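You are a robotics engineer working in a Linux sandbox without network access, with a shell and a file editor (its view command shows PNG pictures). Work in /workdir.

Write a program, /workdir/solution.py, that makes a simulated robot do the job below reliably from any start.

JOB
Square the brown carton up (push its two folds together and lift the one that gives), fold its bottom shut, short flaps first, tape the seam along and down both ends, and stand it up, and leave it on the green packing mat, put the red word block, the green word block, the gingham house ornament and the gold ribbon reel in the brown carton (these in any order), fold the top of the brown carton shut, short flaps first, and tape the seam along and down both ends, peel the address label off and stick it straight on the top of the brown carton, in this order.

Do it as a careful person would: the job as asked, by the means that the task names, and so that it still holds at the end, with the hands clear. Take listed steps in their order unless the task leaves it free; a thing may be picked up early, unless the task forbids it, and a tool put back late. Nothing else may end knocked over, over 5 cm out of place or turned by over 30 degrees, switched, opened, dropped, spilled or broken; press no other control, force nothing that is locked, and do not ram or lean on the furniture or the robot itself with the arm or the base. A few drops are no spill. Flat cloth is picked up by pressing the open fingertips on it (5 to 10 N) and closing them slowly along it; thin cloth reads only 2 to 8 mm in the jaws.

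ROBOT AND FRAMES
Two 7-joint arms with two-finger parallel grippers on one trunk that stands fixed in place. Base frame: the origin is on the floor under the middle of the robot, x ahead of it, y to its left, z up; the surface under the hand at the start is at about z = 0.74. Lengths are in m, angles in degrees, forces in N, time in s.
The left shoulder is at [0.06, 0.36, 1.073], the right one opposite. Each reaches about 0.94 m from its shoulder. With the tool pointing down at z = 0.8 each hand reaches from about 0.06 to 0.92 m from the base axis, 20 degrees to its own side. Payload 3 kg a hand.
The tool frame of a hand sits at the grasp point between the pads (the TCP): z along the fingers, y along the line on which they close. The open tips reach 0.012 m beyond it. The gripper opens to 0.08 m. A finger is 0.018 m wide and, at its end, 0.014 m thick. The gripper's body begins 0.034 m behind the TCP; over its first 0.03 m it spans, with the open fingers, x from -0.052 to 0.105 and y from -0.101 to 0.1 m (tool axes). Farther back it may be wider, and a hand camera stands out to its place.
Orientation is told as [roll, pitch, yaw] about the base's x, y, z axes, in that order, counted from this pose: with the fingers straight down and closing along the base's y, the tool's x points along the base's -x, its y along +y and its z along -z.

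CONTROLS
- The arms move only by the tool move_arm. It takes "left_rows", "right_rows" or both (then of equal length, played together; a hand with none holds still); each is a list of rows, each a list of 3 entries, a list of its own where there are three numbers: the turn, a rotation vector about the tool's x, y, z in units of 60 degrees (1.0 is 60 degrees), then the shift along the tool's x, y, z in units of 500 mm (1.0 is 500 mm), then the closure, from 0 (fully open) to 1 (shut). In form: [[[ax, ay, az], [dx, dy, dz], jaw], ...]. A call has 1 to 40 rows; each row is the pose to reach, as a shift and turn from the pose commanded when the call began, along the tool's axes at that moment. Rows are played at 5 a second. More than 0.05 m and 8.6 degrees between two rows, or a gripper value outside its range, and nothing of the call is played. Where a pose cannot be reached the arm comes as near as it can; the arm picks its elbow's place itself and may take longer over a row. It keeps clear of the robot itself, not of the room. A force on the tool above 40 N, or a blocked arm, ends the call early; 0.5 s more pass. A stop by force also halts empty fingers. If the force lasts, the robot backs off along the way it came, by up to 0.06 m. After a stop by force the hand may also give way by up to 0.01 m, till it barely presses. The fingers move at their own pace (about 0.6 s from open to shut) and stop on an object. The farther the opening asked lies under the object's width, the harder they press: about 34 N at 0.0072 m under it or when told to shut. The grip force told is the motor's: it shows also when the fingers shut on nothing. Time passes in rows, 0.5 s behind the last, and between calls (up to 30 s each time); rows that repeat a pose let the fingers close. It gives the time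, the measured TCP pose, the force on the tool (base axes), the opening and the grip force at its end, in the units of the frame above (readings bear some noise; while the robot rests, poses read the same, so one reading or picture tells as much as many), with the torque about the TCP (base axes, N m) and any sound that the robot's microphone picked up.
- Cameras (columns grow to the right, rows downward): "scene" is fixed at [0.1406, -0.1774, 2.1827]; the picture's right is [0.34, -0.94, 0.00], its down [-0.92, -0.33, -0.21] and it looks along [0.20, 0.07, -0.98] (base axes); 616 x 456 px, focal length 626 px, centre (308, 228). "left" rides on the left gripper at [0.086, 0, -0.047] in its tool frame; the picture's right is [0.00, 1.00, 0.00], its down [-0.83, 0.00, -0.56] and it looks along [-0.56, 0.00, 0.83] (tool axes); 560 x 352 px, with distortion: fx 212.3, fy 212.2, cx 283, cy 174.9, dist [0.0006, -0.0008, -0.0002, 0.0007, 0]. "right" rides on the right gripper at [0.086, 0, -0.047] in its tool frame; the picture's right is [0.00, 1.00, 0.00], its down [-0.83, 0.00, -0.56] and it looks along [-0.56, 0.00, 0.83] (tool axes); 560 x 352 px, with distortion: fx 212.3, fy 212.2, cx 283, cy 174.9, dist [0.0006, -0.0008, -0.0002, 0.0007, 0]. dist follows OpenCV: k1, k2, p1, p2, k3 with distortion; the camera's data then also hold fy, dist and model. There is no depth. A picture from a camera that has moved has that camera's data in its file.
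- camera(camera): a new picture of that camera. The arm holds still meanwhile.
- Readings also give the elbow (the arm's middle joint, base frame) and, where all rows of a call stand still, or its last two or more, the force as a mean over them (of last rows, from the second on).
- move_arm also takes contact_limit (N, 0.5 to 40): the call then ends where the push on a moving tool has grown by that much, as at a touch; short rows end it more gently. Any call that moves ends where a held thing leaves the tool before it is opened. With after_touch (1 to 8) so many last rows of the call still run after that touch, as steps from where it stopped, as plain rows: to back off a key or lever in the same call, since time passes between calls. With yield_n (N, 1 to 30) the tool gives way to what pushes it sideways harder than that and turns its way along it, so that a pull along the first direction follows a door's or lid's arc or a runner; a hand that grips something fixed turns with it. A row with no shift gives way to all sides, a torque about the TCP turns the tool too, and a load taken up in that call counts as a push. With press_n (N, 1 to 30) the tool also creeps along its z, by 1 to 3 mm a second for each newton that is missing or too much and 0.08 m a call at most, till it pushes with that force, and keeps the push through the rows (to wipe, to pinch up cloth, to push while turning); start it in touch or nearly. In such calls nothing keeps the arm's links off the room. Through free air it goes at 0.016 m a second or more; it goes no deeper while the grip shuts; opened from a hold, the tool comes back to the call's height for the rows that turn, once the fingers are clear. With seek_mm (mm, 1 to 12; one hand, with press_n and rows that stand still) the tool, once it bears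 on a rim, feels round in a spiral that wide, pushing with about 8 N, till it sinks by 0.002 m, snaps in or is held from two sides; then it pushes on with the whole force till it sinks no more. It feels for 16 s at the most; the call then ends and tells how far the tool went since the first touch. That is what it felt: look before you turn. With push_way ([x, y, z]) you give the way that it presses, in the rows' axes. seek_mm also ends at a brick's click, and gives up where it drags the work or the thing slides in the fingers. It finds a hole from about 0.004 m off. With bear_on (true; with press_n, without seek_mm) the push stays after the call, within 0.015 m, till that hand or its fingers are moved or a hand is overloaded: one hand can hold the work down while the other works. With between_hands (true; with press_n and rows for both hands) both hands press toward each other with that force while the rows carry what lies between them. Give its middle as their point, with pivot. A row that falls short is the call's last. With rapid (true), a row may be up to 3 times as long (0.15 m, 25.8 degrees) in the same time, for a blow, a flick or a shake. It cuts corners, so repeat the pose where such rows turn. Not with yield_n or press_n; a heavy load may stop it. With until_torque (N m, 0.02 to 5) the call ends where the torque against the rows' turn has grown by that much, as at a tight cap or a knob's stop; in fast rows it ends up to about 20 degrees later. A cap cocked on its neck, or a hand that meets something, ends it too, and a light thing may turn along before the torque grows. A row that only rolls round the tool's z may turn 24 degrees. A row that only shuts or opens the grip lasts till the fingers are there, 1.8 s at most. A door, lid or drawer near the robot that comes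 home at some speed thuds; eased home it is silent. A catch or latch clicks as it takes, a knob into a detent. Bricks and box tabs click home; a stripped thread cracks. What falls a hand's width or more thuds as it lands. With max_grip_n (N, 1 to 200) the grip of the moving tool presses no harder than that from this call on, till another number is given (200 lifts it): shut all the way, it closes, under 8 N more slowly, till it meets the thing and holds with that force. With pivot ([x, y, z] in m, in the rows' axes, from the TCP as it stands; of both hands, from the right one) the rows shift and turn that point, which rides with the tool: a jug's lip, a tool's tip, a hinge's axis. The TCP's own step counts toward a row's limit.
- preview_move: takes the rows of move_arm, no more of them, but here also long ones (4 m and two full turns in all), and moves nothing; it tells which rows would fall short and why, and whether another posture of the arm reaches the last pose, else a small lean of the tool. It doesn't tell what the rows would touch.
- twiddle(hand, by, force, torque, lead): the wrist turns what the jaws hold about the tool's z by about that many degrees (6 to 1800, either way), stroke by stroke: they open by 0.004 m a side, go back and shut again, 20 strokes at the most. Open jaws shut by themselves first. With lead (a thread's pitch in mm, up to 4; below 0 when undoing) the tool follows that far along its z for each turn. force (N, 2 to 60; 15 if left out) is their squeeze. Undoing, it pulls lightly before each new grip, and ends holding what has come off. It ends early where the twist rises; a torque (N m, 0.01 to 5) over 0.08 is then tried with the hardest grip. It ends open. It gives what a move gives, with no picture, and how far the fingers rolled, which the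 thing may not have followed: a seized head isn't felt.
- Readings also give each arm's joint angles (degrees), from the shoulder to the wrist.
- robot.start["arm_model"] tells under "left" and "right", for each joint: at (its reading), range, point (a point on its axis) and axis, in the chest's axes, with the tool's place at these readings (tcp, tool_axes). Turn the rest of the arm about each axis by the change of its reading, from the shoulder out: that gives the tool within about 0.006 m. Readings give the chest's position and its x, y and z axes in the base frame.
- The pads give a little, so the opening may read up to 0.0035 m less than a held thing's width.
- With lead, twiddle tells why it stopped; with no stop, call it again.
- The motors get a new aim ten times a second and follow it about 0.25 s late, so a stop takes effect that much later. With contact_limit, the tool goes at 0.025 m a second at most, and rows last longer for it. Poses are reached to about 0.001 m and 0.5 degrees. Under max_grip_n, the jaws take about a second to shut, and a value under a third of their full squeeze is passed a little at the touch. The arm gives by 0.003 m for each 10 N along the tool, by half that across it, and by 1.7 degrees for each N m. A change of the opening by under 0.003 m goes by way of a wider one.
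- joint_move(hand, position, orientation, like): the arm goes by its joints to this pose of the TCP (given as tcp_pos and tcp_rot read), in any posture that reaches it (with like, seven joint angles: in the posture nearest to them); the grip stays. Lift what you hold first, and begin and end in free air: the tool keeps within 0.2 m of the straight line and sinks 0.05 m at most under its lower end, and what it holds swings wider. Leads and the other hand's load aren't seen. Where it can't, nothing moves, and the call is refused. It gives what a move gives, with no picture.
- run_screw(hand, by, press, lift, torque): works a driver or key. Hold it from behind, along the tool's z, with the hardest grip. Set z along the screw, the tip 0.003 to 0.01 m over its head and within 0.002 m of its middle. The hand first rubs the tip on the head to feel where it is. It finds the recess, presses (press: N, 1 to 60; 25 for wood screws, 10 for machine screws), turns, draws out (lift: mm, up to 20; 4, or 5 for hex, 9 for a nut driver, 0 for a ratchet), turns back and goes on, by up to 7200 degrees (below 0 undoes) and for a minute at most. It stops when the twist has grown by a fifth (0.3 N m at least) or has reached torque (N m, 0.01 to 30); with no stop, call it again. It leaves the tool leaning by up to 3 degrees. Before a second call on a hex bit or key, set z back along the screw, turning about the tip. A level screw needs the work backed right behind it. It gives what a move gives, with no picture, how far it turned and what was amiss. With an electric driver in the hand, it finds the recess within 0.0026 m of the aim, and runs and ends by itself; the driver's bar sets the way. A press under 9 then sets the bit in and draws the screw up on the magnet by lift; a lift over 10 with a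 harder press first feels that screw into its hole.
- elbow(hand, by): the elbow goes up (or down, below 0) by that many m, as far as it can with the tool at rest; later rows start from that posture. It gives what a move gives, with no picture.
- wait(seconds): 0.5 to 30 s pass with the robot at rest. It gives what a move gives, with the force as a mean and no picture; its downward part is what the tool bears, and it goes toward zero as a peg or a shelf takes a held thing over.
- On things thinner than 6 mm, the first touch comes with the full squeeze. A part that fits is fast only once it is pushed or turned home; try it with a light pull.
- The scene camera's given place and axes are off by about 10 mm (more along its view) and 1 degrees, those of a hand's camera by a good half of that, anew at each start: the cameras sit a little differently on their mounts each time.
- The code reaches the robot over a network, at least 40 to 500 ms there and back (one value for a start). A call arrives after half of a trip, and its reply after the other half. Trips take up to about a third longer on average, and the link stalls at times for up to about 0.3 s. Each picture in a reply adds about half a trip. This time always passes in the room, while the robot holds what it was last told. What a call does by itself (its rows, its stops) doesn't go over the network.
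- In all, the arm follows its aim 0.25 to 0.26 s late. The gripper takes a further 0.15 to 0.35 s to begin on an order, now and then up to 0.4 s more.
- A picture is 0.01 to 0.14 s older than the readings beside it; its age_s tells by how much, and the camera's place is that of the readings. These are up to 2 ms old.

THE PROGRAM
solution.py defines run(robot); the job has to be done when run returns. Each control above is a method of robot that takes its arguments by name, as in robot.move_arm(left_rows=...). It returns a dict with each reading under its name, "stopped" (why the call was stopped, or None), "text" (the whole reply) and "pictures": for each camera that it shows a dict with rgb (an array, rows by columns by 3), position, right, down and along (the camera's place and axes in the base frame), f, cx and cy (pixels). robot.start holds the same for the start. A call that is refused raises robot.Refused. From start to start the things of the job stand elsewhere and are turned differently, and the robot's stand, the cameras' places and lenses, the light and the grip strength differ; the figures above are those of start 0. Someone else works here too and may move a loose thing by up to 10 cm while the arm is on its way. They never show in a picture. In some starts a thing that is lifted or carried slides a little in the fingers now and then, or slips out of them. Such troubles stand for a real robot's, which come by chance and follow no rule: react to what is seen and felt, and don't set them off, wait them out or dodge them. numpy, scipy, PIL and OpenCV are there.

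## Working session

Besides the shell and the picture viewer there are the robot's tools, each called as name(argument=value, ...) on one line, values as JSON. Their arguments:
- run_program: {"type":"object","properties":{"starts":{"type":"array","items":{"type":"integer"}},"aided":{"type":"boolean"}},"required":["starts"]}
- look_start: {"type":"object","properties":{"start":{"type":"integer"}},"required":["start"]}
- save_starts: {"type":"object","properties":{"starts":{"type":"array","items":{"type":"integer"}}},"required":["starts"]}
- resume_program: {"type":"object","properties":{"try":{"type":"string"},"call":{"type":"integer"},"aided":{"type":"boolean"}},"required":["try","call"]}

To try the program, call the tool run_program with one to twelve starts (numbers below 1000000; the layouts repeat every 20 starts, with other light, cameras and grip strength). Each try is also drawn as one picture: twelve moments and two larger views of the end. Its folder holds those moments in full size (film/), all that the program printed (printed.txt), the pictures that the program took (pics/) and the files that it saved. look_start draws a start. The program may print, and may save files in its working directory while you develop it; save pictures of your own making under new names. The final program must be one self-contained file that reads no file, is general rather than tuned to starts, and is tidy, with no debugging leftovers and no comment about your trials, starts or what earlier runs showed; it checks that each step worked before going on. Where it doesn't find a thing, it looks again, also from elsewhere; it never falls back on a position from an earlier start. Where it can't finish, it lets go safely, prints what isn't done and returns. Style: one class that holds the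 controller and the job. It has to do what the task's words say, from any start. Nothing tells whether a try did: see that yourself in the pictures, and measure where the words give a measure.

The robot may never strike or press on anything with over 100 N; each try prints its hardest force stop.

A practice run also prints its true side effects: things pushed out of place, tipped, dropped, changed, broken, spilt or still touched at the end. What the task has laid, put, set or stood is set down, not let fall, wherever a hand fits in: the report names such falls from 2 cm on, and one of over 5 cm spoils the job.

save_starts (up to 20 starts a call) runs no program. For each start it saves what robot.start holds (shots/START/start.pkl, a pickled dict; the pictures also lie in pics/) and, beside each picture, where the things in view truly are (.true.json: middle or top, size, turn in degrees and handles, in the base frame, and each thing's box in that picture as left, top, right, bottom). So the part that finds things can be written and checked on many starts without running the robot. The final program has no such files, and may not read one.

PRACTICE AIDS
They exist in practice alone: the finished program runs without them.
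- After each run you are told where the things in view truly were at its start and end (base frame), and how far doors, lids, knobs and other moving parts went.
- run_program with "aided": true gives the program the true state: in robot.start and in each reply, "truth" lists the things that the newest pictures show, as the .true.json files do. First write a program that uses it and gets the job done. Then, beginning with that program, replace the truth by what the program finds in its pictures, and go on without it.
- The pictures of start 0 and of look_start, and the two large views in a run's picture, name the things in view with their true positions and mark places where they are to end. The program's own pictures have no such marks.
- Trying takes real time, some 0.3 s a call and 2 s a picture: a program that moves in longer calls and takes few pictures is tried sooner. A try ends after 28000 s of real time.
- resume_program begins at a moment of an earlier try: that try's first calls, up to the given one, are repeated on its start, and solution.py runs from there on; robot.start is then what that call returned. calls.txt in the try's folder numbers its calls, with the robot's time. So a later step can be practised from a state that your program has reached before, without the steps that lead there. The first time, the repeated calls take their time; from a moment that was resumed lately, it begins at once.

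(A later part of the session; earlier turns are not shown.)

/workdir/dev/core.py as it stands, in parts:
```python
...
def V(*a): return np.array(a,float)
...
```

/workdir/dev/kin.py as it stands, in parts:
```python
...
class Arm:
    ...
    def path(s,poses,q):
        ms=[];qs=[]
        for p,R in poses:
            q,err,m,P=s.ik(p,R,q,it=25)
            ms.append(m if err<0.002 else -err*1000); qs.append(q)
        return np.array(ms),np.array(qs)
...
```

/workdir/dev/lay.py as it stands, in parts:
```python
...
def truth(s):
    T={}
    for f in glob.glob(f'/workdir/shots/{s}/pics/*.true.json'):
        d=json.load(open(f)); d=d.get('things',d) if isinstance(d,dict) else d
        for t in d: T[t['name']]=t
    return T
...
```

```bash
cd /workdir; for f in dev/e5.py dev/e6.py dev/e7.py dev/e8.py dev/e9.py dev/e10.py dev/e4.py; do echo "## $f"; cat $f; done; cat dev/kin.py dev/vt.py dev/lay.py
```

```text
## dev/e5.py
def run(robot):
    c=Core(robot); c.wait(0.5)
    gam=25; gx=X; gy=Y
    R=frame(-Z*cs(gam)[0]+gx*cs(gam)[1],x=-gx)
    RG=R.T; PG=RG@V(0.225-0.045,-0.033,0)
    def gp(roller,t,lean):
        cc,s=cs(lean); gx=-(Z*cc+t*s); gz=np.cross(Z,t); gy=np.cross(gz,gx)
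        R=np.array([gx,gy,gz]).T@RG.T
        return roller-R@PG,R
    def st(tag):
        r=c.wait(0.5); c.log('#%d'%c.n,tag,V(*r['right_mean force']),r['right_ft_torque'],r['right_grip_width'],c.T['brown carton left wall']['pivot'],[k for k in c.now if 'tape' in k])
    cam=V(0.66,-0.08,0.87)
    for rt in ((1,0,0),(1,-1,0),(-1,1,0),(-1,0,0)):
        if c.look('left',cam,(0.56,-0.24,0.78),rt,'l0'): break
    z=0.774
    for l in (15,0,-15,-30,-45,-55,-62):
        c.move(right=[gp(V(0.56,-0.2,z),Y,ll) for ll in (l+8,l)],w=20); st(l)
        if l in (0,-45,-55,-62): c.pic('left','l_%d'%-l)
    c.move(right=gp(V(0.56,-0.19,z+0.02),Y,-62),v=0.03); st('up'); c.pic('left','l_u1')
    c.move(right=gp(V(0.56,-0.17,z+0.06),Y,-62),v=0.03); st('up'); c.pic('left','l_u2')
## dev/e6.py
def run(robot):
    c=Dev(robot); c.wait(0.5)
    c.move(right=(V(0.5,-0.3,1.02),c.cmd['right'][1]),v=0.24)
    u=hdir(-86); C=V(0.4597,-0.1157,0.818)
    c.roll(C,u,-0.02,0.045,-25,65,V(0.48,-0.16,0.74+0.125))
    c.pic('scene','s0'); c.dump(); c.log(c.angles())
## dev/e7.py
def run(robot):
    c=Dev(robot); c.wait(0.5)
    u=hdir(-86); C=V(0.4825,-0.158,0.866); w=np.cross(Z,u)
    c.move(left=(C-u*0.15+Z*0.2+w*0.1,c.side('left',u,15),0),right=(C+u*0.15+Z*0.2-w*0.1,c.side('right',u,15),0))
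    c.spread(C,u,0.917); c.dump('bottom flap')
    c.move(left=(C-u*0.15+Z*0.2+w*0.1,c.side('left',u,15),0),right=(C+u*0.15+Z*0.2-w*0.1,c.side('right',u,15),0))
    c.shorts(C,u,0.913); c.dump('bottom flap')
    c.pic('scene','s0')
## dev/e8.py
def run(robot):
    c=Dev(robot); c.wait(0.5)
    u=hdir(-87); C=V(0.480,-0.160,0.866); w=np.cross(Z,u)
    c.longs(C,u,0.917); c.dump('bottom flap')
    c.take_gun(V(0.414,-0.575,0.769),24)
    c.jm('right',*c.gp(V(0.52,-0.33,0.97),-u,5),like=[47,-47,-50,160,-137,29,-68]); c.log(c.r['right_joint angles'])
    c.st('ready'); c.pic('scene','s0'); c.dump('gun'); c.dump('bottom flap'); c.pic('left','l0')
## dev/e9.py
def run(robot):
    c=Dev(robot); c.wait(0.5)
    u=hdir(-84); C=V(0.491,-0.159,0.9185); t=-u
    def go(*st,**opt): return c.move(right=[c.gp(C+t*s+Z*z,t,lean) for s,z,lean in st],**opt)
    def st(tag):
        r=c.wait(0.5); c.log('#%d'%c.n,tag,V(*r['right_mean force']),r['right_ft_torque'][0],c.angles()[:22],c.T['brown carton left bottom flap']['pivot'],[k for k in c.now if 'tape' in k and 'gun' not in k])
    p,R=c.cmd['left']
    c.move(left=[(p,R)]*8,press_n=14,push_way=list(R.T@-Z),bear_on=True)
    go((-0.16,0.02,3),(-0.14,-0.06,3))
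    s=-0.122
    go((s,-0.06,3),v=0.03); st('on')
    go((s,-0.005,3),v=0.04); st('up')
    go((s+0.002,0.002,3),(s+0.006,0.006,3),(s+0.012,0.007,3),v=0.03); st('edge')
    for ss in (-0.09,-0.06,-0.03): go((ss,0.005,8),v=0.04); st(ss)
    p,R=c.cmd['left']
    c.move(left=[(p+Z*0.02+t*0.005,R),(p+Z*0.08+t*0.1,R),(V(0.6,0.35,1.1),R)],v=0.15); st('left off')
    for ss,l in ((0,20),(0.04,35),(0.08,48),(0.105,55)): go((ss,0.004,l),v=0.05,w=20); st(ss)
    go((0.116,0.002,55),(0.122,-0.005,57),(0.122,-0.02,60),v=0.03); st('edge')
    go((0.122,-0.06,60),v=0.04); st('down')
    for l in (50,42,35,28,20): go((0.122,-0.06,l),w=15); st(l)
    go((0.16,-0.06,20),v=0.04); st('away')
    go((0.16,0.1,20),(-0.25,0.1,10),v=0.15); st('away')
    c.pic('scene','s0')
## dev/e10.py
def run(robot):
    c=Dev(robot); c.wait(0.5)
    u=hdir(-84); C=V(0.491,-0.159,0.9185); t=-u; w=np.cross(Z,u)
    def go(*st,**opt): return c.move(right=[c.gp(C+t*s+Z*z,t,lean) for s,z,lean in st],**opt)
    def step(s,z,l,v=0.03,tag=''):
        r=go(*[(s,z,l)]*4,v=v); f=V(*r['right_mean force'])+Z*4.1; f=V(f@t,f[2])
        c.log('#%d'%c.n,tag,V(s,z)*1000,l,f.round(1),r['right_ft_torque'][0],r['right_grip_width'],c.angles()[:22]); return f
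    p,R=c.cmd['left']
    c.move(left=[(p,R)]*8,press_n=14,push_way=list(R.T@-Z),bear_on=True)
    go((-0.16,0.02,3),(-0.135,-0.075,3))
    s=-0.126; z=-0.075
    for F in (2,2.6,3.2,3.8,4.4):
        for i in range(4):
            f=-step(s,z,3)[0]
            if abs(f-F)<0.3: break
            s+=np.clip((F-f)*0.0009,-0.002,0.002)
        z+=0.015; step(s,z,3,tag='ROLL')
    step(s-0.008,0,3); step(s-0.008,0.02,3)
    s=-0.106; z=0.009; step(s,0.02,3)
    for l,F in ((3,3),(3,5),(-10,6),(-22,6),(-35,6),(10,6)):
        for i in range(5):
            f=step(s,z,l)[1]
            if abs(f-F)<0.7: break
            z-=np.clip((F-f)*0.0004,-0.002,0.002)
        s+=0.018; step(s,z,l,tag='ROLL')
    step(s,z+0.03,10,v=0.1);step(s,z+0.06,10,v=0.1);step(s,z+0.09,10,v=0.1);step(s,z+0.12,10,v=0.1)
    go((-0.3,0.1,-10)); c.pic('scene','s0')
    go((-0.25,-0.05,-40)); c.pic('right','r0')
## dev/e4.py
def run(robot):
    c=Core(robot)
    g=c.T['red tape gun']; h=V(*g['handles'][0])
    gx=hdir(g['yaw']); gy=np.cross(Z,gx); gam=25; grip=0.045
    R=frame(-Z*cs(gam)[0]+gx*cs(gam)[1],x=-gx); p=h+gx*grip
    G=np.array([gx,gy,Z]).T
    c.move(right=[(p+Z*0.1,R,0.3),(p,R)],v=0.2)
    c.log('w',c.grip('right',1.0),c.r['right_grip_force'])
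    RG=R.T@G; PG=R.T@(h-p)+RG@V(0.225,-0.033,0)
    c.move(right=[(p+Z*0.2,R)],v=0.08)
    r=c.wait(1); c.log(r['right_mean force'],r['right_ft_torque'],c.now.get('red tape gun'))
    def gp(roller,t,lean):
        cc,s=cs(lean); gx=-(Z*cc+t*s); gz=np.cross(Z,t); gy=np.cross(gz,gx)
        R=np.array([gx,gy,gz]).T@RG.T
        return roller-R@PG,R
    c.jm('right',*gp(V(0.56,-0.3,0.86),Y,30),like=[20,-10,-10,150,130,30,20]); c.log(c.r['right_joint angles'])
    c.pic('scene','s0')
    r=c.wait(1); c.log(r['right_mean force'],r['right_ft_torque'],c.now.get('red tape gun'))
    c.move(right=gp(V(0.56,-0.3,0.775),Y,30))
    c.move(right=gp(V(0.56,-0.3,0.755),Y,30),contact_limit=3); c.state('touch')
    c.move(right=(c.cmd['right'][0]-Z*0.001,c.cmd['right'][1]))
    z=c.cmd['right'][0][2]-gp(V(0,0,0),Y,30)[0][2]; c.log('roller z',z)
    for y in (-0.295,-0.29,-0.28,-0.26,-0.23,-0.2):
        c.move(right=gp(V(0.56,y,z),Y,30),v=0.04); r=c.wait(0.5); c.log(y,V(*r['right_mean force']),r['right_ft_torque'],r['right_grip_width'],c.T['brown carton left wall']['pivot'])
    c.look('left',(0.68,-0.12,0.92),(0.56,-0.24,0.77),(0,-1,0),'l0')
    c.log([k for k in c.now])
import numpy as np, pickle, sys
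sys.path.insert(0,'/workdir/dev')
from core import *
AM=pickle.load(open('/workdir/shots/0/start.pkl','rb'))['arm_model']
CH=V(0,0,1.0729)
def rod(a,t):
    K=np.array([[0,-a[2],a[1]],[a[2],0,-a[0]],[-a[1],a[0],0]]); return np.eye(3)+np.sin(t)*K+(1-np.cos(t))*K@K
class Arm:
    def __init__(s,h):
        m=AM[h]; s.q0=np.array(m['at']); s.lo,s.hi=np.array(m['range']).T
        s.P=np.array(m['point'])+CH; s.A=np.array([unit(a) for a in m['axis']]); s.t=np.array(m['tcp'])+CH; s.R=Rot.from_matrix(np.array(m['tool_axes']).T).as_matrix()
    def fk(s,q):
        R=np.eye(3); t=np.zeros(3); P=[];A=[]
        for i in range(7):
            P.append(R@s.P[i]+t); A.append(R@s.A[i])
            Ri=rod(s.A[i],np.radians(q[i]-s.q0[i])); t=t+R@(s.P[i]-Ri@s.P[i]); R=R@Ri
        return R@s.t+t,R@s.R,np.array(P),np.array(A)
    def ik(s,p,R,q,it=60,null=0.3):
        q=np.array(q,float); mid=(s.lo+s.hi)/2; half=(s.hi-s.lo)/2
        for k in range(it):
            t,Rr,P,A=s.fk(q)
            e=np.r_[p-t,0.3*Rot.from_matrix(R@Rr.T).as_rotvec()]
            J=np.vstack([np.cross(A,t-P).T,0.3*A.T])
            Ji=J.T@np.linalg.inv(J@J.T+1e-4*np.eye(6))
            g=-((q-mid)/half)**5*(null if k<it-8 else 0)
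            dq=Ji@e+(np.eye(7)-Ji@J)@g
            dq*=min(1,0.3/(np.abs(dq).max()+1e-9))
            q=np.clip(q+np.degrees(dq),s.lo,s.hi)
        t,Rr,P,A=s.fk(q)
        err=np.linalg.norm(p-t)+0.3*np.linalg.norm(Rot.from_matrix(R@Rr.T).as_rotvec())
        return q,err,np.minimum(q-s.lo,s.hi-q).min(),P
    def sols(s,p,R,n=12,seed=0):
        rng=np.random.default_rng(seed); out=[]
        for k in range(n):
            q=s.q0+(rng.normal(size=7)*V(50,30,50,20,70,40,80) if k else 0)
            q,err,m,P=s.ik(p,R,np.clip(q,s.lo,s.hi))
            if err<0.002 and P[3][2]>0.95 and all(np.abs(q-o[0]).max()>40 for o in out): out.append((q,m,P))
        return sorted(out,key=lambda o:-o[1])
    def path(s,poses,q):
        ms=[];qs=[]
        for p,R in poses:
            q,err,m,P=s.ik(p,R,q,it=25)
            ms.append(m if err<0.002 else -err*1000); qs.append(q)
        return np.array(ms),np.array(qs)
ARM={h:Arm(h) for h in HANDS}
import numpy as np, cv2, json, sys
sys.path.insert(0,'/workdir/dev')
from core import *
def load(f):
    f=f[:-4] if f.endswith('.png') else f
    P=json.load(open(f+'.json'))
    for k in ('position','right','down','along'): P[k]=np.array(P[k])
    P['rgb']=cv2.imread(f+'.png')[:,:,::-1].copy()
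    return P
def proj(P,pts):
    d=np.asarray(pts,float)-P['position']
    z=d@P['along']; z=np.where(z>1e-3,z,1e-3)
    return np.stack([P['cx']+P['f']*(d@P['right'])/z,P['cy']+P.get('fy',P['f'])*(d@P['down'])/z],-1)
def ray(P,u,v):
    return unit(P['along']+P['right']*(u-P['cx'])/P['f']+P['down']*(v-P['cy'])/P.get('fy',P['f']))
def hit(P,u,v,o,n):
    d=ray(P,u,v); return P['position']+d*((np.array(o)-P['position'])@n)/(d@n)
def ortho(P,o,ex,ey,xr,yr,sc=3000,grid=0.02):
    xs=np.arange(xr[0],xr[1],1/sc); ys=np.arange(yr[1],yr[0],-1/sc)
    G=np.array(o)+xs[None,:,None]*np.array(ex)+ys[:,None,None]*np.array(ey)
    uv=proj(P,G).astype(np.float32)
    im=cv2.remap(P['rgb'][:,:,::-1],uv[...,0],uv[...,1],cv2.INTER_CUBIC)
    if grid:
        ov=im.copy()
        for x in np.arange(np.ceil(xr[0]/grid),xr[1]/grid)*grid:
            c=int(round((x-xr[0])*sc)); cv2.line(ov,(c,0),(c,len(ys)),(255,255,0),1); cv2.putText(im,'%d'%round(x*1000),(c+1,10),0,0.35,(0,255,255),1);cv2.putText(ov,'%d'%round(x*1000),(c+1,10),0,0.35,(0,255,255),1)
        for y in np.arange(np.ceil(yr[0]/grid),yr[1]/grid)*grid:
            r=int(round((yr[1]-y)*sc)); cv2.line(ov,(0,r),(len(xs),r),(255,255,0),1); cv2.putText(im,'%d'%round(y*1000),(0,r-1),0,0.35,(0,255,255),1);cv2.putText(ov,'%d'%round(y*1000),(0,r-1),0,0.35,(0,255,255),1)
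        im=cv2.addWeighted(im,0.7,ov,0.3,0)
    return im
def tile(ims,cols,out):
    H=max(i.shape[0] for i in ims); W=max(i.shape[1] for i in ims)
    rows=(len(ims)+cols-1)//cols
    M=np.zeros((rows*H,cols*W,3),np.uint8)
    for k,im in enumerate(ims): M[k//cols*H:k//cols*H+im.shape[0],k%cols*W:k%cols*W+im.shape[1]]=im
    cv2.imwrite(out,M)
import json,glob,numpy as np
def truth(s):
    T={}
    for f in glob.glob(f'/workdir/shots/{s}/pics/*.true.json'):
        d=json.load(open(f)); d=d.get('things',d) if isinstance(d,dict) else d
        for t in d: T[t['name']]=t
    return T
if __name__=='__main__':
  for s in range(20):
    T=truth(s)
    m=np.array(T['green packing mat']['top'])
    def rel(k,q=None):
        if k not in T: return '      --       '
        t=T[k]; p=np.array(t.get('centre',t.get('top'))); y=t.get('yaw',t.get('turn'))
        return '%5.2f %5.2f %4d'%(*(p-m)[:2],y)
    print('%2d'%s,'%.2f %.2f'%tuple(m[:2]),'|',' |'.join(rel(k) for k in ('red tape gun','red word block','green word block','gingham house ornament','gold ribbon reel','label feeder','carton leaflet')))
```

View /workdir/start0/pics/000_scene.png

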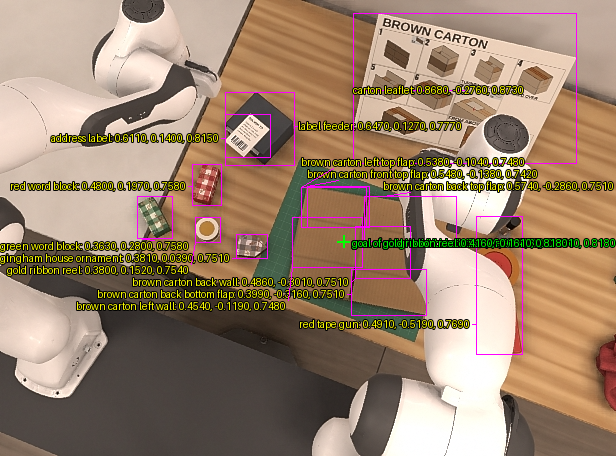

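```bash
cd /workdir; ls runs runs/010* ; for f in dev/e1.py dev/e2.py dev/e3.py; do echo "## $f"; cat $f; done; python3 - <<'E'
import sys; sys.path.insert(0,'dev')
from lay import *
for k,t in truth(0).items(): print(k,{a:b for a,b in t.items() if a not in('name','box')})
E
```

```text
runs:
002_start0
003_start0
004_start0
005_start0
006_start0
007_start0
008_start0
009_start0
010_start0
011_start0
012_start0
013_start0
014_start0
015_start0
016_start0
017_start0
018_start0
019_start0
020_start0
021_start0
022_start0
023_start0
024_start0
025_start0
026_start0
027_start0
028_start0
029_start0
030_start0
031_start0
032_start0
033_start0
034_start0

runs/010_start0:
calls.txt
film
film.png
log.txt
pics
printed.txt
s0.json
s0.png
solution.py
truth.jsonl
## dev/e1.py
def run(robot):
    c=Core(robot)
    c.pic('scene')
    g=c.T['red tape gun']; h=V(*g['handles'][0])
    a=g['yaw']+4
    R=frame(-Z,x=-hdir(a))
    c.move(right=[(h+Z*0.1,R),(h,R)])
    c.log('w',c.grip('right',1.0),c.r['right_grip_force'])
    c.pic('right','g0')
    c.move(right=[(h+Z*0.12,R)],v=0.08)
    r=c.wait(1); c.log(r['text']); c.log(c.now.get('red tape gun'))
    c.pic('right','g1'); c.log(c.now.get('red tape gun'))
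    R=frame(-Z,x=-Y)
    p=V(0.5,-0.28,1.0)
    c.move(right=[(p,R)])
    nose=p+Y*0.225
    c.look('left',nose+V(0,0.02,0.13),nose,(-1,0,0),'g2'); c.log(c.now.get('red tape gun'))
    c.look('left',nose+V(0,0.12,0.06),nose,(-1,0,0),'g3')
    c.look('left',nose+V(-0.10,0.08,0.05),nose,(0,-1,0),'g4')
    c.look('left',nose+V(0.10,0.08,0.05),nose,(0,1,0),'g5')
    c.look('left',V(0.5,0.15,1.05),p,(1,0,0),'g6')
    c.move(right=[(p,frame(-Z,x=-X))])
    c.look('left',V(0.5,-0.02,1.03),p+Z*0.05,(1,0,0),'g7')
    c.log(c.r['text'])
## dev/e2.py
def run(robot):
    c=Core(robot)
    c.move(left=(V(0.45,0.40,1.05),R0),right=(V(0.45,-0.55,1.05),R0),v=0.24)
    c.pic('scene'); c.state()
    a,b,u=c.cartonT()
    mid=b+u*0.038; mid[2]=0.74
    R=frame(-Z,y=-u)
    c.move(right=[(mid+Z*0.2,R),(mid+Z*0.035,R)],v=0.24)
    c.move(right=(mid+Z*0.01,R),contact_limit=5); c.state('touch')
    z=c.pose('right')[0][2]
    c.move(right=(V(0.46,-0.195,z),turn(Z,-3)@R0),v=0.05,w=10,press_n=5); c.state('dragged')
    c.move(right=[(V(0.46,-0.195,0.9),R0),(V(0.5,-0.45,0.93),R0)],v=0.24); c.state()
    a,b,u=c.cartonT(); c.log(a,b,u)
    u[2]=0; v=np.cross(Z,u); o=b-0.04*u; o[2]=0.74
    def P(a,b,z): return o+a*u+b*v+z*Z
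    def tool(inward,t,s): # tilted outward by t, camera outward (s=-1) or inward
        cc,ss=cs(t); return frame(inward*ss-Z*cc,x=s*inward)
    def tcp(tip,R,s): return tip-R@V(s*0.009,0,0.012)
    RL=tool(u,10,-1); RR=tool(-u,10,1)
    c.move(left=(tcp(P(-0.125,0,0.15),RL,-1),RL,0.8),right=(tcp(P(0.27,0,0.15),RR,1),RR,0.8),v=0.24,w=40)
    c.log(c.r['left_joint angles'],c.r['right_joint angles'])
    c.move(left=(tcp(P(-0.125,0,0.006),RL,-1),RL),right=(tcp(P(0.27,0,0.006),RR,1),RR)); c.state('down')
    c.move(left=(tcp(P(-0.104,0,0.006),RL,-1),RL),v=0.05); c.state('left in')
    c.move(right=(tcp(P(0.24,0,0.006),RR,1),RR),contact_limit=3); c.state('right in')
    c.pic('scene','s0')
    a,b,_=c.cartonT(); c.log(a,b)
    L,W=0.218,0.147
    tip0=c.pose('right')[0]+RR@V(0.009,0,0.012)
    def tip(th):
        cc,ss=cs(th); return tip0+u*W*(cc-1)+Z*W*ss
    for th0,th1 in ((0,10),(10,20),(20,30)):
        d=c.pose('right')[0]-tcp(tip(th0),RR,1)
        c.move(right=[(tcp(tip(t),RR,1)+d,RR) for t in np.linspace(th0,th1,6)[1:]],v=0.03,press_n=3,push_way=list(RR.T@-u)); c.state('lift %d'%th1)
    c.pic('scene','s1')
## dev/e3.py
def run(robot):
    c=Core(robot); c.wait(0.5)
    a,b,u=c.cartonT(); u[2]=0; u=unit(u); v=np.cross(Z,u)
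    def TH(): return c.T['brown carton left wall']['now']
    def st(tag='',t=0.5):
        r=c.wait(t)
        c.log('#%d'%c.n,tag,c.pose('right')[0],V(*r['left_mean force']),V(*r['right_mean force']),c.T['brown carton left wall']['pivot'],TH())
    p,R=c.cmd['right']; d=u*0.5+Z*0.86
    c.move(right=(p+d*0.005,R)); st()
    pl,Rl=c.cmd['left']; tip=pl+Rl@V(-0.009,0,0.012)
    R2=turn(v,-17)@Rl
    c.log(Rl[:,2],R2[:,2])
    c.move(left=(tip+Z*0.002-R2@V(-0.009,0,0.012),R2),w=10); st()
    def step(dth,tilt=0):
        th=TH(); p,R=c.cmd['right']; tip=p+R@V(0.009,0,0.012)
        r0=u*cs(th)[0]+Z*cs(th)[1]; r1=u*cs(th+dth)[0]+Z*cs(th+dth)[1]
        f=V(*c.r['right_mean force'])@r0
        tip=tip+0.153*(r1-r0)+r1*(f-12)*0.0003
        R=turn(v,tilt)@R
        c.move(right=(tip-R@V(0.009,0,0.012),R),v=0.04); st()
    for i in range(3): step(5)
    pl,Rl=c.cmd['left']
    c.move(left=[(pl-u*0.01+Z*0.003,Rl),(pl-u*0.12+Z*0.1,Rl),(pl-u*0.3+Z*0.2,Rl)],v=0.1); st('left off')
    for i in range(11): step(5)
    p,R=c.cmd['right']
    c.move(right=(p+Z*0.1,R),v=0.05); st('',2)
    c.pic('scene','s0')
green packing mat {'top': [0.466, -0.185, 0.74], 'size': [0.4, 0.32], 'yaw': -90.0}
red word block {'centre': [0.48, 0.197, 0.758], 'size': [0.085, 0.04, 0.036], 'yaw': 6.0, 'tilt': 0, 'foot_top_z': [0.74, 0.776]}
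brown carton inside {'top': [0.416, -0.161, 0.818], 'size': [0.208, 0.138], 'yaw': -80.0}
green word block {'centre': [0.363, 0.28, 0.758], 'size': [0.085, 0.04, 0.036], 'yaw': -130.0, 'tilt': 0, 'foot_top_z': [0.74, 0.776]}
gingham house ornament {'centre': [0.381, 0.039, 0.751], 'size': [0.05, 0.068, 0.022], 'yaw': -166.0, 'tilt': 0, 'foot_top_z': [0.74, 0.762]}
gold ribbon reel {'centre': [0.38, 0.152, 0.754], 'size': [0.054, 0.054, 0.028], 'yaw': 53.0, 'tilt': 0, 'foot_top_z': [0.74, 0.768]}
address label {'centre': [0.611, 0.14, 0.815], 'size': [0.06, 0.09, 0.0], 'yaw': -110.0, 'tilt': 0, 'foot_top_z': [0.814, 0.816]}
label feeder {'centre': [0.647, 0.127, 0.777], 'size': [0.12, 0.118, 0.075], 'yaw': -110.0, 'tilt': 0, 'foot_top_z': [0.74, 0.815]}
brown carton back top flap {'centre': [0.574, -0.286, 0.751], 'handles': [[0.603, -0.28, 0.751]], 'moves': 'turns', 'axis': [-0.17, 0.99, 0.0], 'pivot': [0.536, -0.292, 0.751], 'now': 0.0, 'shut_open': [90.0, 0.0]}
brown carton back wall {'centre': [0.486, -0.301, 0.751], 'moves': 'turns', 'axis': [-0.99, -0.17, 0.0], 'pivot': [0.505, -0.409, 0.749], 'now': 178.0, 'shut_open': [90.0, 0.0]}
red tape gun {'centre': [0.491, -0.519, 0.769], 'size': [0.307, 0.125, 0.058], 'yaw': 24.0, 'tilt': 0, 'foot_top_z': [0.74, 0.798], 'handles': [[0.413, -0.573, 0.769]]}
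brown carton back bottom flap {'centre': [0.399, -0.316, 0.751], 'handles': [[0.375, -0.356, 0.751]], 'moves': 'turns', 'axis': [0.17, -0.99, 0.0], 'pivot': [0.436, -0.31, 0.751], 'now': 0.0, 'shut_open': [90.0, 0.0]}
brown carton front top flap {'centre': [0.548, -0.138, 0.742], 'handles': [[0.577, -0.133, 0.742]], 'moves': 'turns', 'axis': [0.17, -0.99, 0.0], 'pivot': [0.51, -0.145, 0.742], 'now': 0.0, 'shut_open': [90.0, 0.0]}
carton leaflet {'centre': [0.868, -0.276, 0.873], 'size': [0.42, 0.193, 0.265], 'yaw': -83.0, 'tilt': 0, 'foot_top_z': [0.74, 1.005]}
brown carton left top flap {'centre': [0.538, -0.104, 0.748], 'handles': [[0.567, -0.099, 0.748]], 'moves': 'turns', 'axis': [-0.17, 0.98, -0.03], 'pivot': [0.5, -0.111, 0.748], 'now': 0.0, 'shut_open': [90.0, 0.0]}
brown carton left wall {'centre': [0.454, -0.119, 0.748], 'moves': 'turns', 'axis': [-0.99, -0.17, 0.0], 'pivot': [0.467, -0.193, 0.749], 'now': 2.0, 'shut_open': [90.0, 0.0]}
```

```bash
cd /workdir; for r in 005 006 007 008 009 010; do d=$(ls -d runs/$r*); echo "== $d"; ls $d | tr '\n' ' '; echo; cut -c1-170 $d/log.txt | tail -32; done 2>/dev/null | tail -110
```

```text
#13 t=36  L [0.452,-0.005,0.755] [-1.1,11.,-0.2] R [0.48,-0.394,0.758] [0.8,-12.2,1.9] bbf=0 btf=0 bw=178 fbf=0 ftf=0 lbf=0 ltf=0 lw=2
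[0.48, -0.384, 0.749] 2.000
  short right 0.006 [-1.9, 22.7, -0.1, 145.9, 38.3, 15.5, 46.7]
#14 t=37  L [0.452,-0.004,0.755] [-1.3,14.,0.9] R [0.48,-0.393,0.759] [1.3,-14.9,2.3] bbf=0 btf=0 bw=178 fbf=0 ftf=0 lbf=0 ltf=0 lw=2
[0.48, -0.383, 0.749] 2.000
  short right 0.007 [-1.8, 22.6, -0.1, 146.0, 38.3, 15.5, 46.7]
#15 t=38  L [0.452,-0.004,0.755] [-1.2,14.7,0.7] R [0.48,-0.393,0.759] [1.1,-15.9,0.3] bbf=0 btf=0 bw=178 fbf=0 ftf=0 lbf=0 ltf=0 lw=2
[0.48, -0.383, 0.749] 2.000
  short right 0.007 [-1.7, 22.7, -0.1, 145.9, 38.3, 15.4, 46.9]
#16 t=39  L [0.452,-0.003,0.755] [-2.,16.7,2.] R [0.48,-0.393,0.758] [1.7,-17.8,2.4] bbf=0 btf=0 bw=178 fbf=0 ftf=0 lbf=0 ltf=0 lw=2
[0.481, -0.382, 0.749] 2.000
== runs/007_start0
calls.txt film film.png log.txt printed.txt solution.py truth.jsonl 
#1 t=38  L [0.452,-0.004,0.755] [-0.9,14.1,0.9] R [0.48,-0.393,0.759] [0.9,-13.3,1.5] bbf=0 btf=0 bw=178 fbf=0 ftf=0 lbf=0 ltf=0 lw=2
#3 [0.48,-0.393,0.762] [-1.48,14.06,0.47] [1.06,-13.71,-0.45] [0.48, -0.383, 0.752] [0.464, -0.163, 0.75] 2.000
#5 [0.48,-0.393,0.765] [-1.35,14.05,0.25] [1.35,-13.8,-0.23] [0.48, -0.383, 0.755] [0.464, -0.163, 0.752] 2.100
#7 [0.48,-0.393,0.768] [-1.26,14.24,0.26] [1.21,-14.13,-0.38] [0.48, -0.383, 0.759] [0.464, -0.163, 0.753] 2.100
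#9 [0.481,-0.392,0.772] [-1.57,15.25,0.44] [0.88,-15.35,0.7] [0.481, -0.381, 0.763] [0.464, -0.162, 0.763] 7.300
#11 [0.481,-0.391,0.777] [-1.73,17.13,1.02] [1.03,-17.5,1.6] [0.482, -0.38, 0.768] [0.465, -0.161, 0.768] 9.200
#13 [0.48,-0.389,0.782] [-1.48,17.68,1.1] [1.61,-18.71,2.12] [0.481, -0.379, 0.773] [0.464, -0.159, 0.773] 11.100
#15 [0.48,-0.389,0.786] [-1.8,18.8,0.93] [1.14,-19.22,2.23] [0.48, -0.378, 0.776] [0.464, -0.158, 0.776] 12.600
#17 [0.48,-0.387,0.79] [-1.9,19.59,1.32] [1.93,-21.05,3.47] [0.48, -0.376, 0.78] [0.464, -0.157, 0.781] 14.200
#19 [0.481,-0.385,0.795] [-2.06,20.51,1.24] [1.14,-22.02,4.15] [0.481, -0.375, 0.785] [0.464, -0.155, 0.785] 16.000
#21 [0.48,-0.384,0.799] [-1.92,22.09,1.6] [2.9,-23.91,5.23] [0.481, -0.373, 0.789] [0.464, -0.153, 0.79] 17.800
#23 [0.48,-0.38,0.809] [-1.96,22.62,1.53] [2.55,-21.21,6.26] [0.48, -0.369, 0.799] [0.464, -0.15, 0.799] 21.700
#25 [0.48,-0.376,0.819] [-1.88,22.79,1.52] [1.15,-21.61,8.51] [0.48, -0.365, 0.809] [0.463, -0.146, 0.809] 25.700
#27 [0.48,-0.371,0.829] [-2.36,22.6,1.46] [1.09,-19.52,9.25] [0.48, -0.36, 0.819] [0.463, -0.141, 0.819] 30.200
#29 [0.479,-0.366,0.838] [-2.24,21.69,0.89] [1.01,-18.93,9.95] [0.48, -0.355, 0.827] [0.463, -0.136, 0.827] 33.900
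#31 [0.479,-0.359,0.847] [-1.67,21.33,0.6] [2.02,-17.5,11.43] [0.479, -0.348, 0.837] [0.462, -0.129, 0.837] 38.500
#33 [0.478,-0.353,0.855] [-1.71,21.43,0.31] [2.27,-18.48,13.77] [0.479, -0.342, 0.845] [0.462, -0.122, 0.845] 42.500
#35 [0.477,-0.345,0.863] [-1.16,21.,-0.15] [3.32,-17.02,15.12] [0.477, -0.334, 0.853] [0.461, -0.115, 0.853] 46.700
  short right 0.006 [7.4, 1.6, -5.2, 152.2, 21.6, 28.0, 68.9]
#37 [0.477,-0.338,0.87] [-1.88,20.64,-0.38] [0.68,-16.85,16.92] [0.477, -0.327, 0.86] [0.46, -0.107, 0.86] 50.900
  short right 0.006 [7.9, 0.5, -4.8, 152.3, 21.0, 28.8, 70.5]
#39 [0.477,-0.329,0.876] [-2.31,20.14,-0.72] [-0.66,-16.31,19.28] [0.477, -0.318, 0.866] [0.46, -0.099, 0.867] 55.000
  short right 0.007 [8.5, -0.6, -4.2, 152.4, 20.5, 29.5, 72.3]
#41 [0.476,-0.32,0.882] [-2.16,20.14,-0.98] [0.23,-15.06,21.6] [0.476, -0.308, 0.873] [0.459, -0.089, 0.873] 59.500
== runs/008_start0
calls.txt film film.png log.txt pics printed.txt s0.json s0.png solution.py truth.jsonl 
A [0.47,-0.232,0.744]
#3  [0.477,-0.327,0.875] [-1.03,14.52,-1.29] [0.21,-10.61,12.94] [0.459, -0.093, 0.873] 59.000
  #4 stopped in row 5 (right hand): passed its limit at 45 N (the readings are from after the stop) 
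#5  [0.479,-0.337,0.869] [-0.31,2.83,-1.09] [0.28,-2.76,2.21] [0.46, -0.103, 0.865] 54.100
  short right 0.018 [-4.8, 15.3, -9.4, 139.5, 58.1, 63.2, 25.9]
#7 50 [0.481,-0.347,0.852] [-1.95,17.12,2.45] [1.35,-26.75,24.71] [0.462, -0.113, 0.851] 45.800
  short right 0.016 [-6.0, 19.0, -10.0, 137.6, 57.9, 63.4, 23.6]
#9 40 [0.482,-0.363,0.833] [-1.82,18.59,3.77] [1.74,-26.94,18.44] [0.463, -0.129, 0.832] 36.100
  short right 0.015 [-7.0, 22.8, -10.2, 135.7, 58.4, 63.1, 21.0]
#11 30 [0.483,-0.375,0.811] [-1.87,20.35,4.49] [1.58,-26.18,12.73] [0.464, -0.141, 0.81] 26.300
  short right 0.015 [-5.5, 17.3, -9.6, 138.5, 57.9, 63.1, 24.9]
#13 45 [0.481,-0.355,0.842] [-2.14,22.31,4.08] [-0.22,-27.59,20.87] [0.463, -0.121, 0.841] 40.300
  #14 stopped in row 4 (right hand): passed its limit at 41 N (the readings are from after the stop) 
#15 60 [0.481,-0.342,0.855] [-1.13,4.68,0.7] [0.03,-3.76,2.33] [0.462, -0.108, 0.854] 47.000
  #16 stopped in row 7 (right hand): passed its limit at 43 N (the readings are from after the stop) 
#17 75 [0.479,-0.309,0.88] [-0.33,4.32,0.48] [0.87,-4.72,2.39] [0.46, -0.075, 0.875] 61.300
  #18 stopped in row 5 (right hand): passed its limit at 50 N (the readings are from after the stop) 
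#19 90 [0.477,-0.287,0.891] [-1.72,8.51,4.01] [-0.18,-7.33,2.27] [0.459, -0.053, 0.884] 69.800
  #21 stopped in row 2 (right hand): passed its limit at 43 N (the readings are from after the stop) 
#22 80 [0.478,-0.284,0.891] [-1.36,5.54,2.03] [-0.28,-5.71,2.73] [0.459, -0.051, 0.885] 70.000
  short right 0.012 [3.2, 4.5, -4.8, 146.5, 52.7, 46.5, 40.9]
#24 70 [0.479,-0.302,0.878] [-0.62,5.38,2.09] [1.75,-15.26,22.95] [0.461, -0.069, 0.873] 59.700
  short right 0.008 [-3.3, 12.8, -7.4, 141.4, 60.0, 61.6, 27.5]
#26 60 [0.479,-0.321,0.861] [-0.86,9.06,3.37] [3.14,-13.53,14.82] [0.462, -0.086, 0.86] 50.700
#28 50 [0.48,-0.338,0.843] [-0.59,8.11,3.07] [2.55,-9.72,7.72] [0.463, -0.104, 0.842] 41.100
== runs/009_start0
calls.txt film film.png log.txt pics printed.txt s0.json s0.png solution.py truth.jsonl 
#3 0.004 [0.476,-0.321,0.883] [-1.33,15.01,-1.47] [1.04,-10.62,14.31] [0.459, -0.09, 0.874] 60.000
#5 0.007 [0.476,-0.322,0.884] [-0.85,9.53,-1.19] [1.26,-6.79,8.94] [0.459, -0.091, 0.875] 60.900
  short right 0.007 [8.2, -1.3, -4.4, 152.7, 19.9, 30.1, 72.3]
#7 0.010 [0.474,-0.323,0.885] [-0.3,6.07,-1.42] [1.02,-5.07,5.57] [0.458, -0.092, 0.876] 61.200
  short right 0.008 [8.1, -1.4, -4.5, 152.6, 19.7, 30.4, 72.3]
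#9 0.012 [0.474,-0.324,0.885] [-0.26,2.75,-1.24] [0.37,-2.72,1.49] [0.458, -0.093, 0.877] 61.500
  short right 0.009 [8.1, -1.5, -4.5, 152.5, 19.5, 30.6, 72.4]
#11 0.014 [0.475,-0.323,0.887] [-0.29,2.07,-1.27] [0.17,-2.02,0.43] [0.459, -0.093, 0.877] 61.500
  short right 0.009 [7.9, -1.9, -4.6, 152.4, 19.2, 31.0, 72.5]
#13 0.017 [0.475,-0.325,0.889] [-0.11,1.58,-1.03] [0.01,-1.24,0.03] [0.459, -0.095, 0.877] 60.300
  short right 0.010 [7.8, -2.3, -4.7, 152.5, 18.9, 31.4, 72.5]
#15 0.020 [0.474,-0.326,0.891] [-0.05,1.55,-1.] [0.29,-1.88,0.14] [0.459, -0.096, 0.876] 58.800
  short right 0.011 [3.6, -11.7, -7.4, 150.0, 12.2, 43.7, 73.1]
#17  [0.476,-0.367,0.959] [-0.13,-0.08,-0.12] [-0.17,-0.06,-0.24] [0.463, -0.166, 0.797] 20.900
#18  [0.476,-0.367,0.959] [0.,0.06,0.12] [-0.02,0.03,0.01] [0.463, -0.166, 0.797] 20.900
== runs/010_start0
calls.txt film film.png log.txt pics printed.txt s0.json s0.png solution.py truth.jsonl 
#3  [0.475,-0.322,0.884] [-1.17,12.71,-1.53] [1.04,-9.35,12.43] [0.459, -0.091, 0.875] 60.300
[0.008,-0.163,-0.987] [0.03,-0.444,-0.896]
#5  [0.475,-0.322,0.884] [-3.12,11.21,3.2] [0.81,-8.85,12.98] [0.459, -0.091, 0.879] 61.800
#7  [0.474,-0.309,0.89] [-2.56,11.01,3.57] [1.26,-7.91,13.43] [0.458, -0.079, 0.886] 67.200
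#9  [0.473,-0.297,0.895] [-2.49,10.53,3.25] [1.33,-5.81,11.47] [0.457, -0.066, 0.891] 72.500
#11  [0.472,-0.284,0.9] [-2.09,9.37,3.27] [0.21,-4.84,13.25] [0.456, -0.053, 0.895] 78.100
  short left 0.006 [-122.6, 36.5, 117.1, 161.8, -8.7, 35.3, -79.1]
#13 left off [0.472,-0.284,0.899] [-0.09,0.16,0.01] [0.55,-4.02,12.11] [0.455, -0.053, 0.889] 76.100
#15  [0.471,-0.27,0.902] [-0.33,0.01,-0.03] [1.54,-2.97,12.22] [0.454, -0.039, 0.892] 81.600
#17  [0.47,-0.256,0.904] [0.05,0.02,-0.28] [-0.45,-2.55,13.31] [0.453, -0.025, 0.893] 86.900
#19  [0.469,-0.241,0.904] [0.09,0.04,-0.05] [1.67,-1.01,9.51] [0.452, -0.011, 0.894] 92.400
#21  [0.467,-0.228,0.903] [0.23,0.01,0.29] [3.21,0.1,11.59] [0.451, 0.003, 0.892] 97.400
  short right 0.006 [15.0, -2.2, 3.5, 151.2, 20.4, 30.0, 86.8]
#23  [0.467,-0.214,0.901] [-0.02,-0.06,-0.35] [-2.43,1.86,15.35] [0.45, 0.017, 0.89] 103.000
  short right 0.007 [15.9, -1.2, 4.5, 150.7, 20.6, 29.2, 88.3]
#25  [0.465,-0.2,0.898] [0.15,-0.03,-0.06] [-1.04,2.43,12.1] [0.448, 0.03, 0.886] 108.300
  short right 0.007 [16.7, -0.1, 5.4, 150.3, 21.1, 28.1, 89.2]
#27  [0.464,-0.188,0.893] [0.15,-0.2,0.21] [0.1,4.63,14.58] [0.447, 0.042, 0.881] 113.300
  short right 0.008 [17.5, 1.7, 6.2, 149.6, 21.2, 26.8, 90.6]
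#29  [0.464,-0.176,0.886] [-0.26,-0.36,-0.19] [-0.93,3.43,8.72] [0.447, 0.055, 0.873] 120.200
  short right 0.009 [18.2, 3.5, 6.9, 149.2, 21.5, 25.2, 91.5]
#31  [0.462,-0.166,0.876] [-0.09,-0.2,-0.07] [0.44,1.63,3.74] [0.445, 0.064, 0.863] 126.900
  short right 0.008 [18.8, 5.8, 7.4, 148.5, 21.8, 23.6, 92.1]
#33  [0.463,-0.158,0.866] [0.15,-0.36,0.05] [-0.68,0.92,1.85] [0.445, 0.073, 0.853] 133.300
#35  [0.464,-0.153,0.862] [-0.26,-0.28,0.16] [-1.88,-7.62,19.08] [0.446, 0.078, 0.849] 135.000
  short right 0.009 [18.6, -7.2, 7.1, 147.2, 16.8, 37.5, 98.3]
#37  [0.46,-0.152,0.954] [-0.05,0.03,-0.1] [0.06,-0.07,-0.05] [0.452, -0.006, 0.894] 90.300
```

```bash
cd /workdir; mkdir -p src
cat > dev/q1.py <<'E'
import sys; sys.path.insert(0,'/workdir/dev')
from lay import *
from core import *
for s in range(20):
    T=truth(s); m=V(*T['green packing mat']['top'])
    g=lambda k:T.get(k,{})
    names=[k for k in T if not any(w in k for w in('carton','block','house','reel','label','gun','mat'))]
    print(s,names,[k.replace('brown carton ','') for k in T if 'wall' in k or 'inside' in k],[k for k in('red tape gun','red word block','green word block','gingham house ornament','gold ribbon reel','label feeder','carton leaflet') if k not in T])
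E
python3 dev/q1.py; cat dev/lay3.py; cat dev/k4.py
```

```text
0 [] ['inside', 'back wall', 'left wall'] []
1 [] ['inside', 'back wall', 'left wall'] []
2 [] ['inside', 'back wall', 'left wall'] []
3 [] ['inside', 'back wall', 'left wall'] ['red tape gun', 'carton leaflet']
4 [] ['inside', 'back wall', 'left wall'] ['red tape gun', 'label feeder', 'carton leaflet']
5 [] ['inside', 'back wall', 'left wall'] ['red tape gun']
6 [] ['inside', 'back wall', 'left wall'] ['carton leaflet']
7 [] ['inside', 'left wall', 'back wall'] ['red tape gun', 'carton leaflet']
8 [] ['inside', 'back wall', 'left wall'] ['label feeder']
9 [] ['inside', 'back wall', 'left wall'] ['label feeder']
10 [] ['inside', 'left wall'] ['carton leaflet']
11 [] ['inside', 'back wall'] ['red tape gun', 'carton leaflet']
12 [] ['inside', 'back wall', 'left wall'] ['label feeder']
13 [] ['inside', 'back wall', 'left wall'] ['red tape gun', 'carton leaflet']
14 [] ['inside', 'back wall', 'left wall'] ['red tape gun']
15 [] ['inside', 'back wall', 'left wall'] ['red tape gun']
16 [] ['inside', 'back wall', 'left wall'] ['carton leaflet']
17 [] ['inside', 'back wall', 'left wall'] ['red tape gun']
18 [] ['inside', 'back wall'] []
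19 [] ['inside', 'back wall', 'left wall'] ['red tape gun', 'label feeder', 'carton leaflet']
from vt import *
from lay import truth
ims=[]
for s in range(20):
    P=load(f'/workdir/shots/{s}/pics/000_scene'); m=truth(s)['green packing mat']['top']
    im=ortho(P,(m[0],m[1],0.745),-Y,X,(-0.55,0.48),(-0.25,0.42),sc=380,grid=0)
    cv2.putText(im,str(s),(3,16),0,0.6,(0,255,255),2); ims.append(im)
tile(ims,4,'/workdir/view/a.png')
from kin import *
np.set_printoptions(precision=2,suppress=True,linewidth=200)
def gp(roller,t,lean,gam=25,grip=0.045):
    RG=frame(-Z*cs(gam)[0]+X*cs(gam)[1],x=-X).T; PG=RG@V(0.2415-grip,-0.0305,0)
    cc,s=cs(lean); gx=-(Z*cc+t*s); gz=np.cross(Z,t); gy=np.cross(gz,gx)
    R=np.array([gx,gy,gz]).T@RG.T
    return roller-R@PG,R
def pts(h,q):
    t,R,P,A=ARM[h].fk(q); c=[P[1],P[2],P[3],P[4]-(P[3]-P[2])*0+0*P[4],P[6]-R[:,2]*0.1,t-R[:,2]*0.1]
    k=np.linspace(0,1,8)[:,None]
    return np.vstack([a+k*(b-a) for a,b in zip(c,c[1:])])
def dist(ql,qr): return np.linalg.norm(pts('left',ql)[:,None]-pts('right',qr)[None],axis=-1).min()
A=ARM['right']; B=ARM['left']
def solve(A,pose,q):
    q,e,m,P=A.ik(*pose,q,null=0.05); return q,e<0.002,m
if __name__=='__main__':
 for yaw in (-120,-130,-140):
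  t=hdir(yaw); ex=0.1125*abs(t[0])+0.078*abs(t[1]); ey=0.1125*abs(t[1])+0.078*abs(t[0])
  for C in (V(0.46,-0.12,0.9185),V(0.46,-0.2,0.9185),V(0.46,-0.12,0.845),V(0.41+ex,-0.13,0.845),V(0.41+ex,-0.2,0.845)):
    reach=-99
    for d in range(-60,100,10):
        q,ok,m=solve(A,gp(C-t*0.122-Z*0.055+X*d/1000,t,3),[8,20,0,100,45,108,45])
        if not ok: break
        reach=d
    ds=[]
    for tilt in (0,25):
        RL=frame(-Z*cs(tilt)[0]-t*cs(tilt)[1],x=t)
        ql,ok,ml=solve(B,(C+t*0.075+Z*0.012,RL),[55,20,0,110,0,80,95])
        ds+=[round(min(dist(ql,solve(A,gp(C+t*s+Z*z,t,l),[8,20,0,100,45,108,45])[0]) for s,z,l in ((-0.122,-0.055,3),(-0.11,0.012,0),(-0.03,0.012,-22)))*1000),round(ml)]
    RL=frame(-Z*cs(20)[0]+t*cs(20)[1],x=-t)
    ql2,ok,ml2=solve(B,(C-t*0.05+Z*0.012,RL),[45,20,0,110,0,80,-80])
    far=[solve(A,gp(C+t*s+Z*z,t,l),[-10,-10,0,140,60,80,0]) for s,z,l in ((0.1,0.012,60),(0.125,-0.055,72))]
    print(yaw,C,'reach',reach,'dist,margin',ds,ql.round().astype(int),'far',[round(f[2]) for f in far],far[1][0].round().astype(int),round(min(dist(ql2,f[0]) for f in far)*1000),round(ml2))
```

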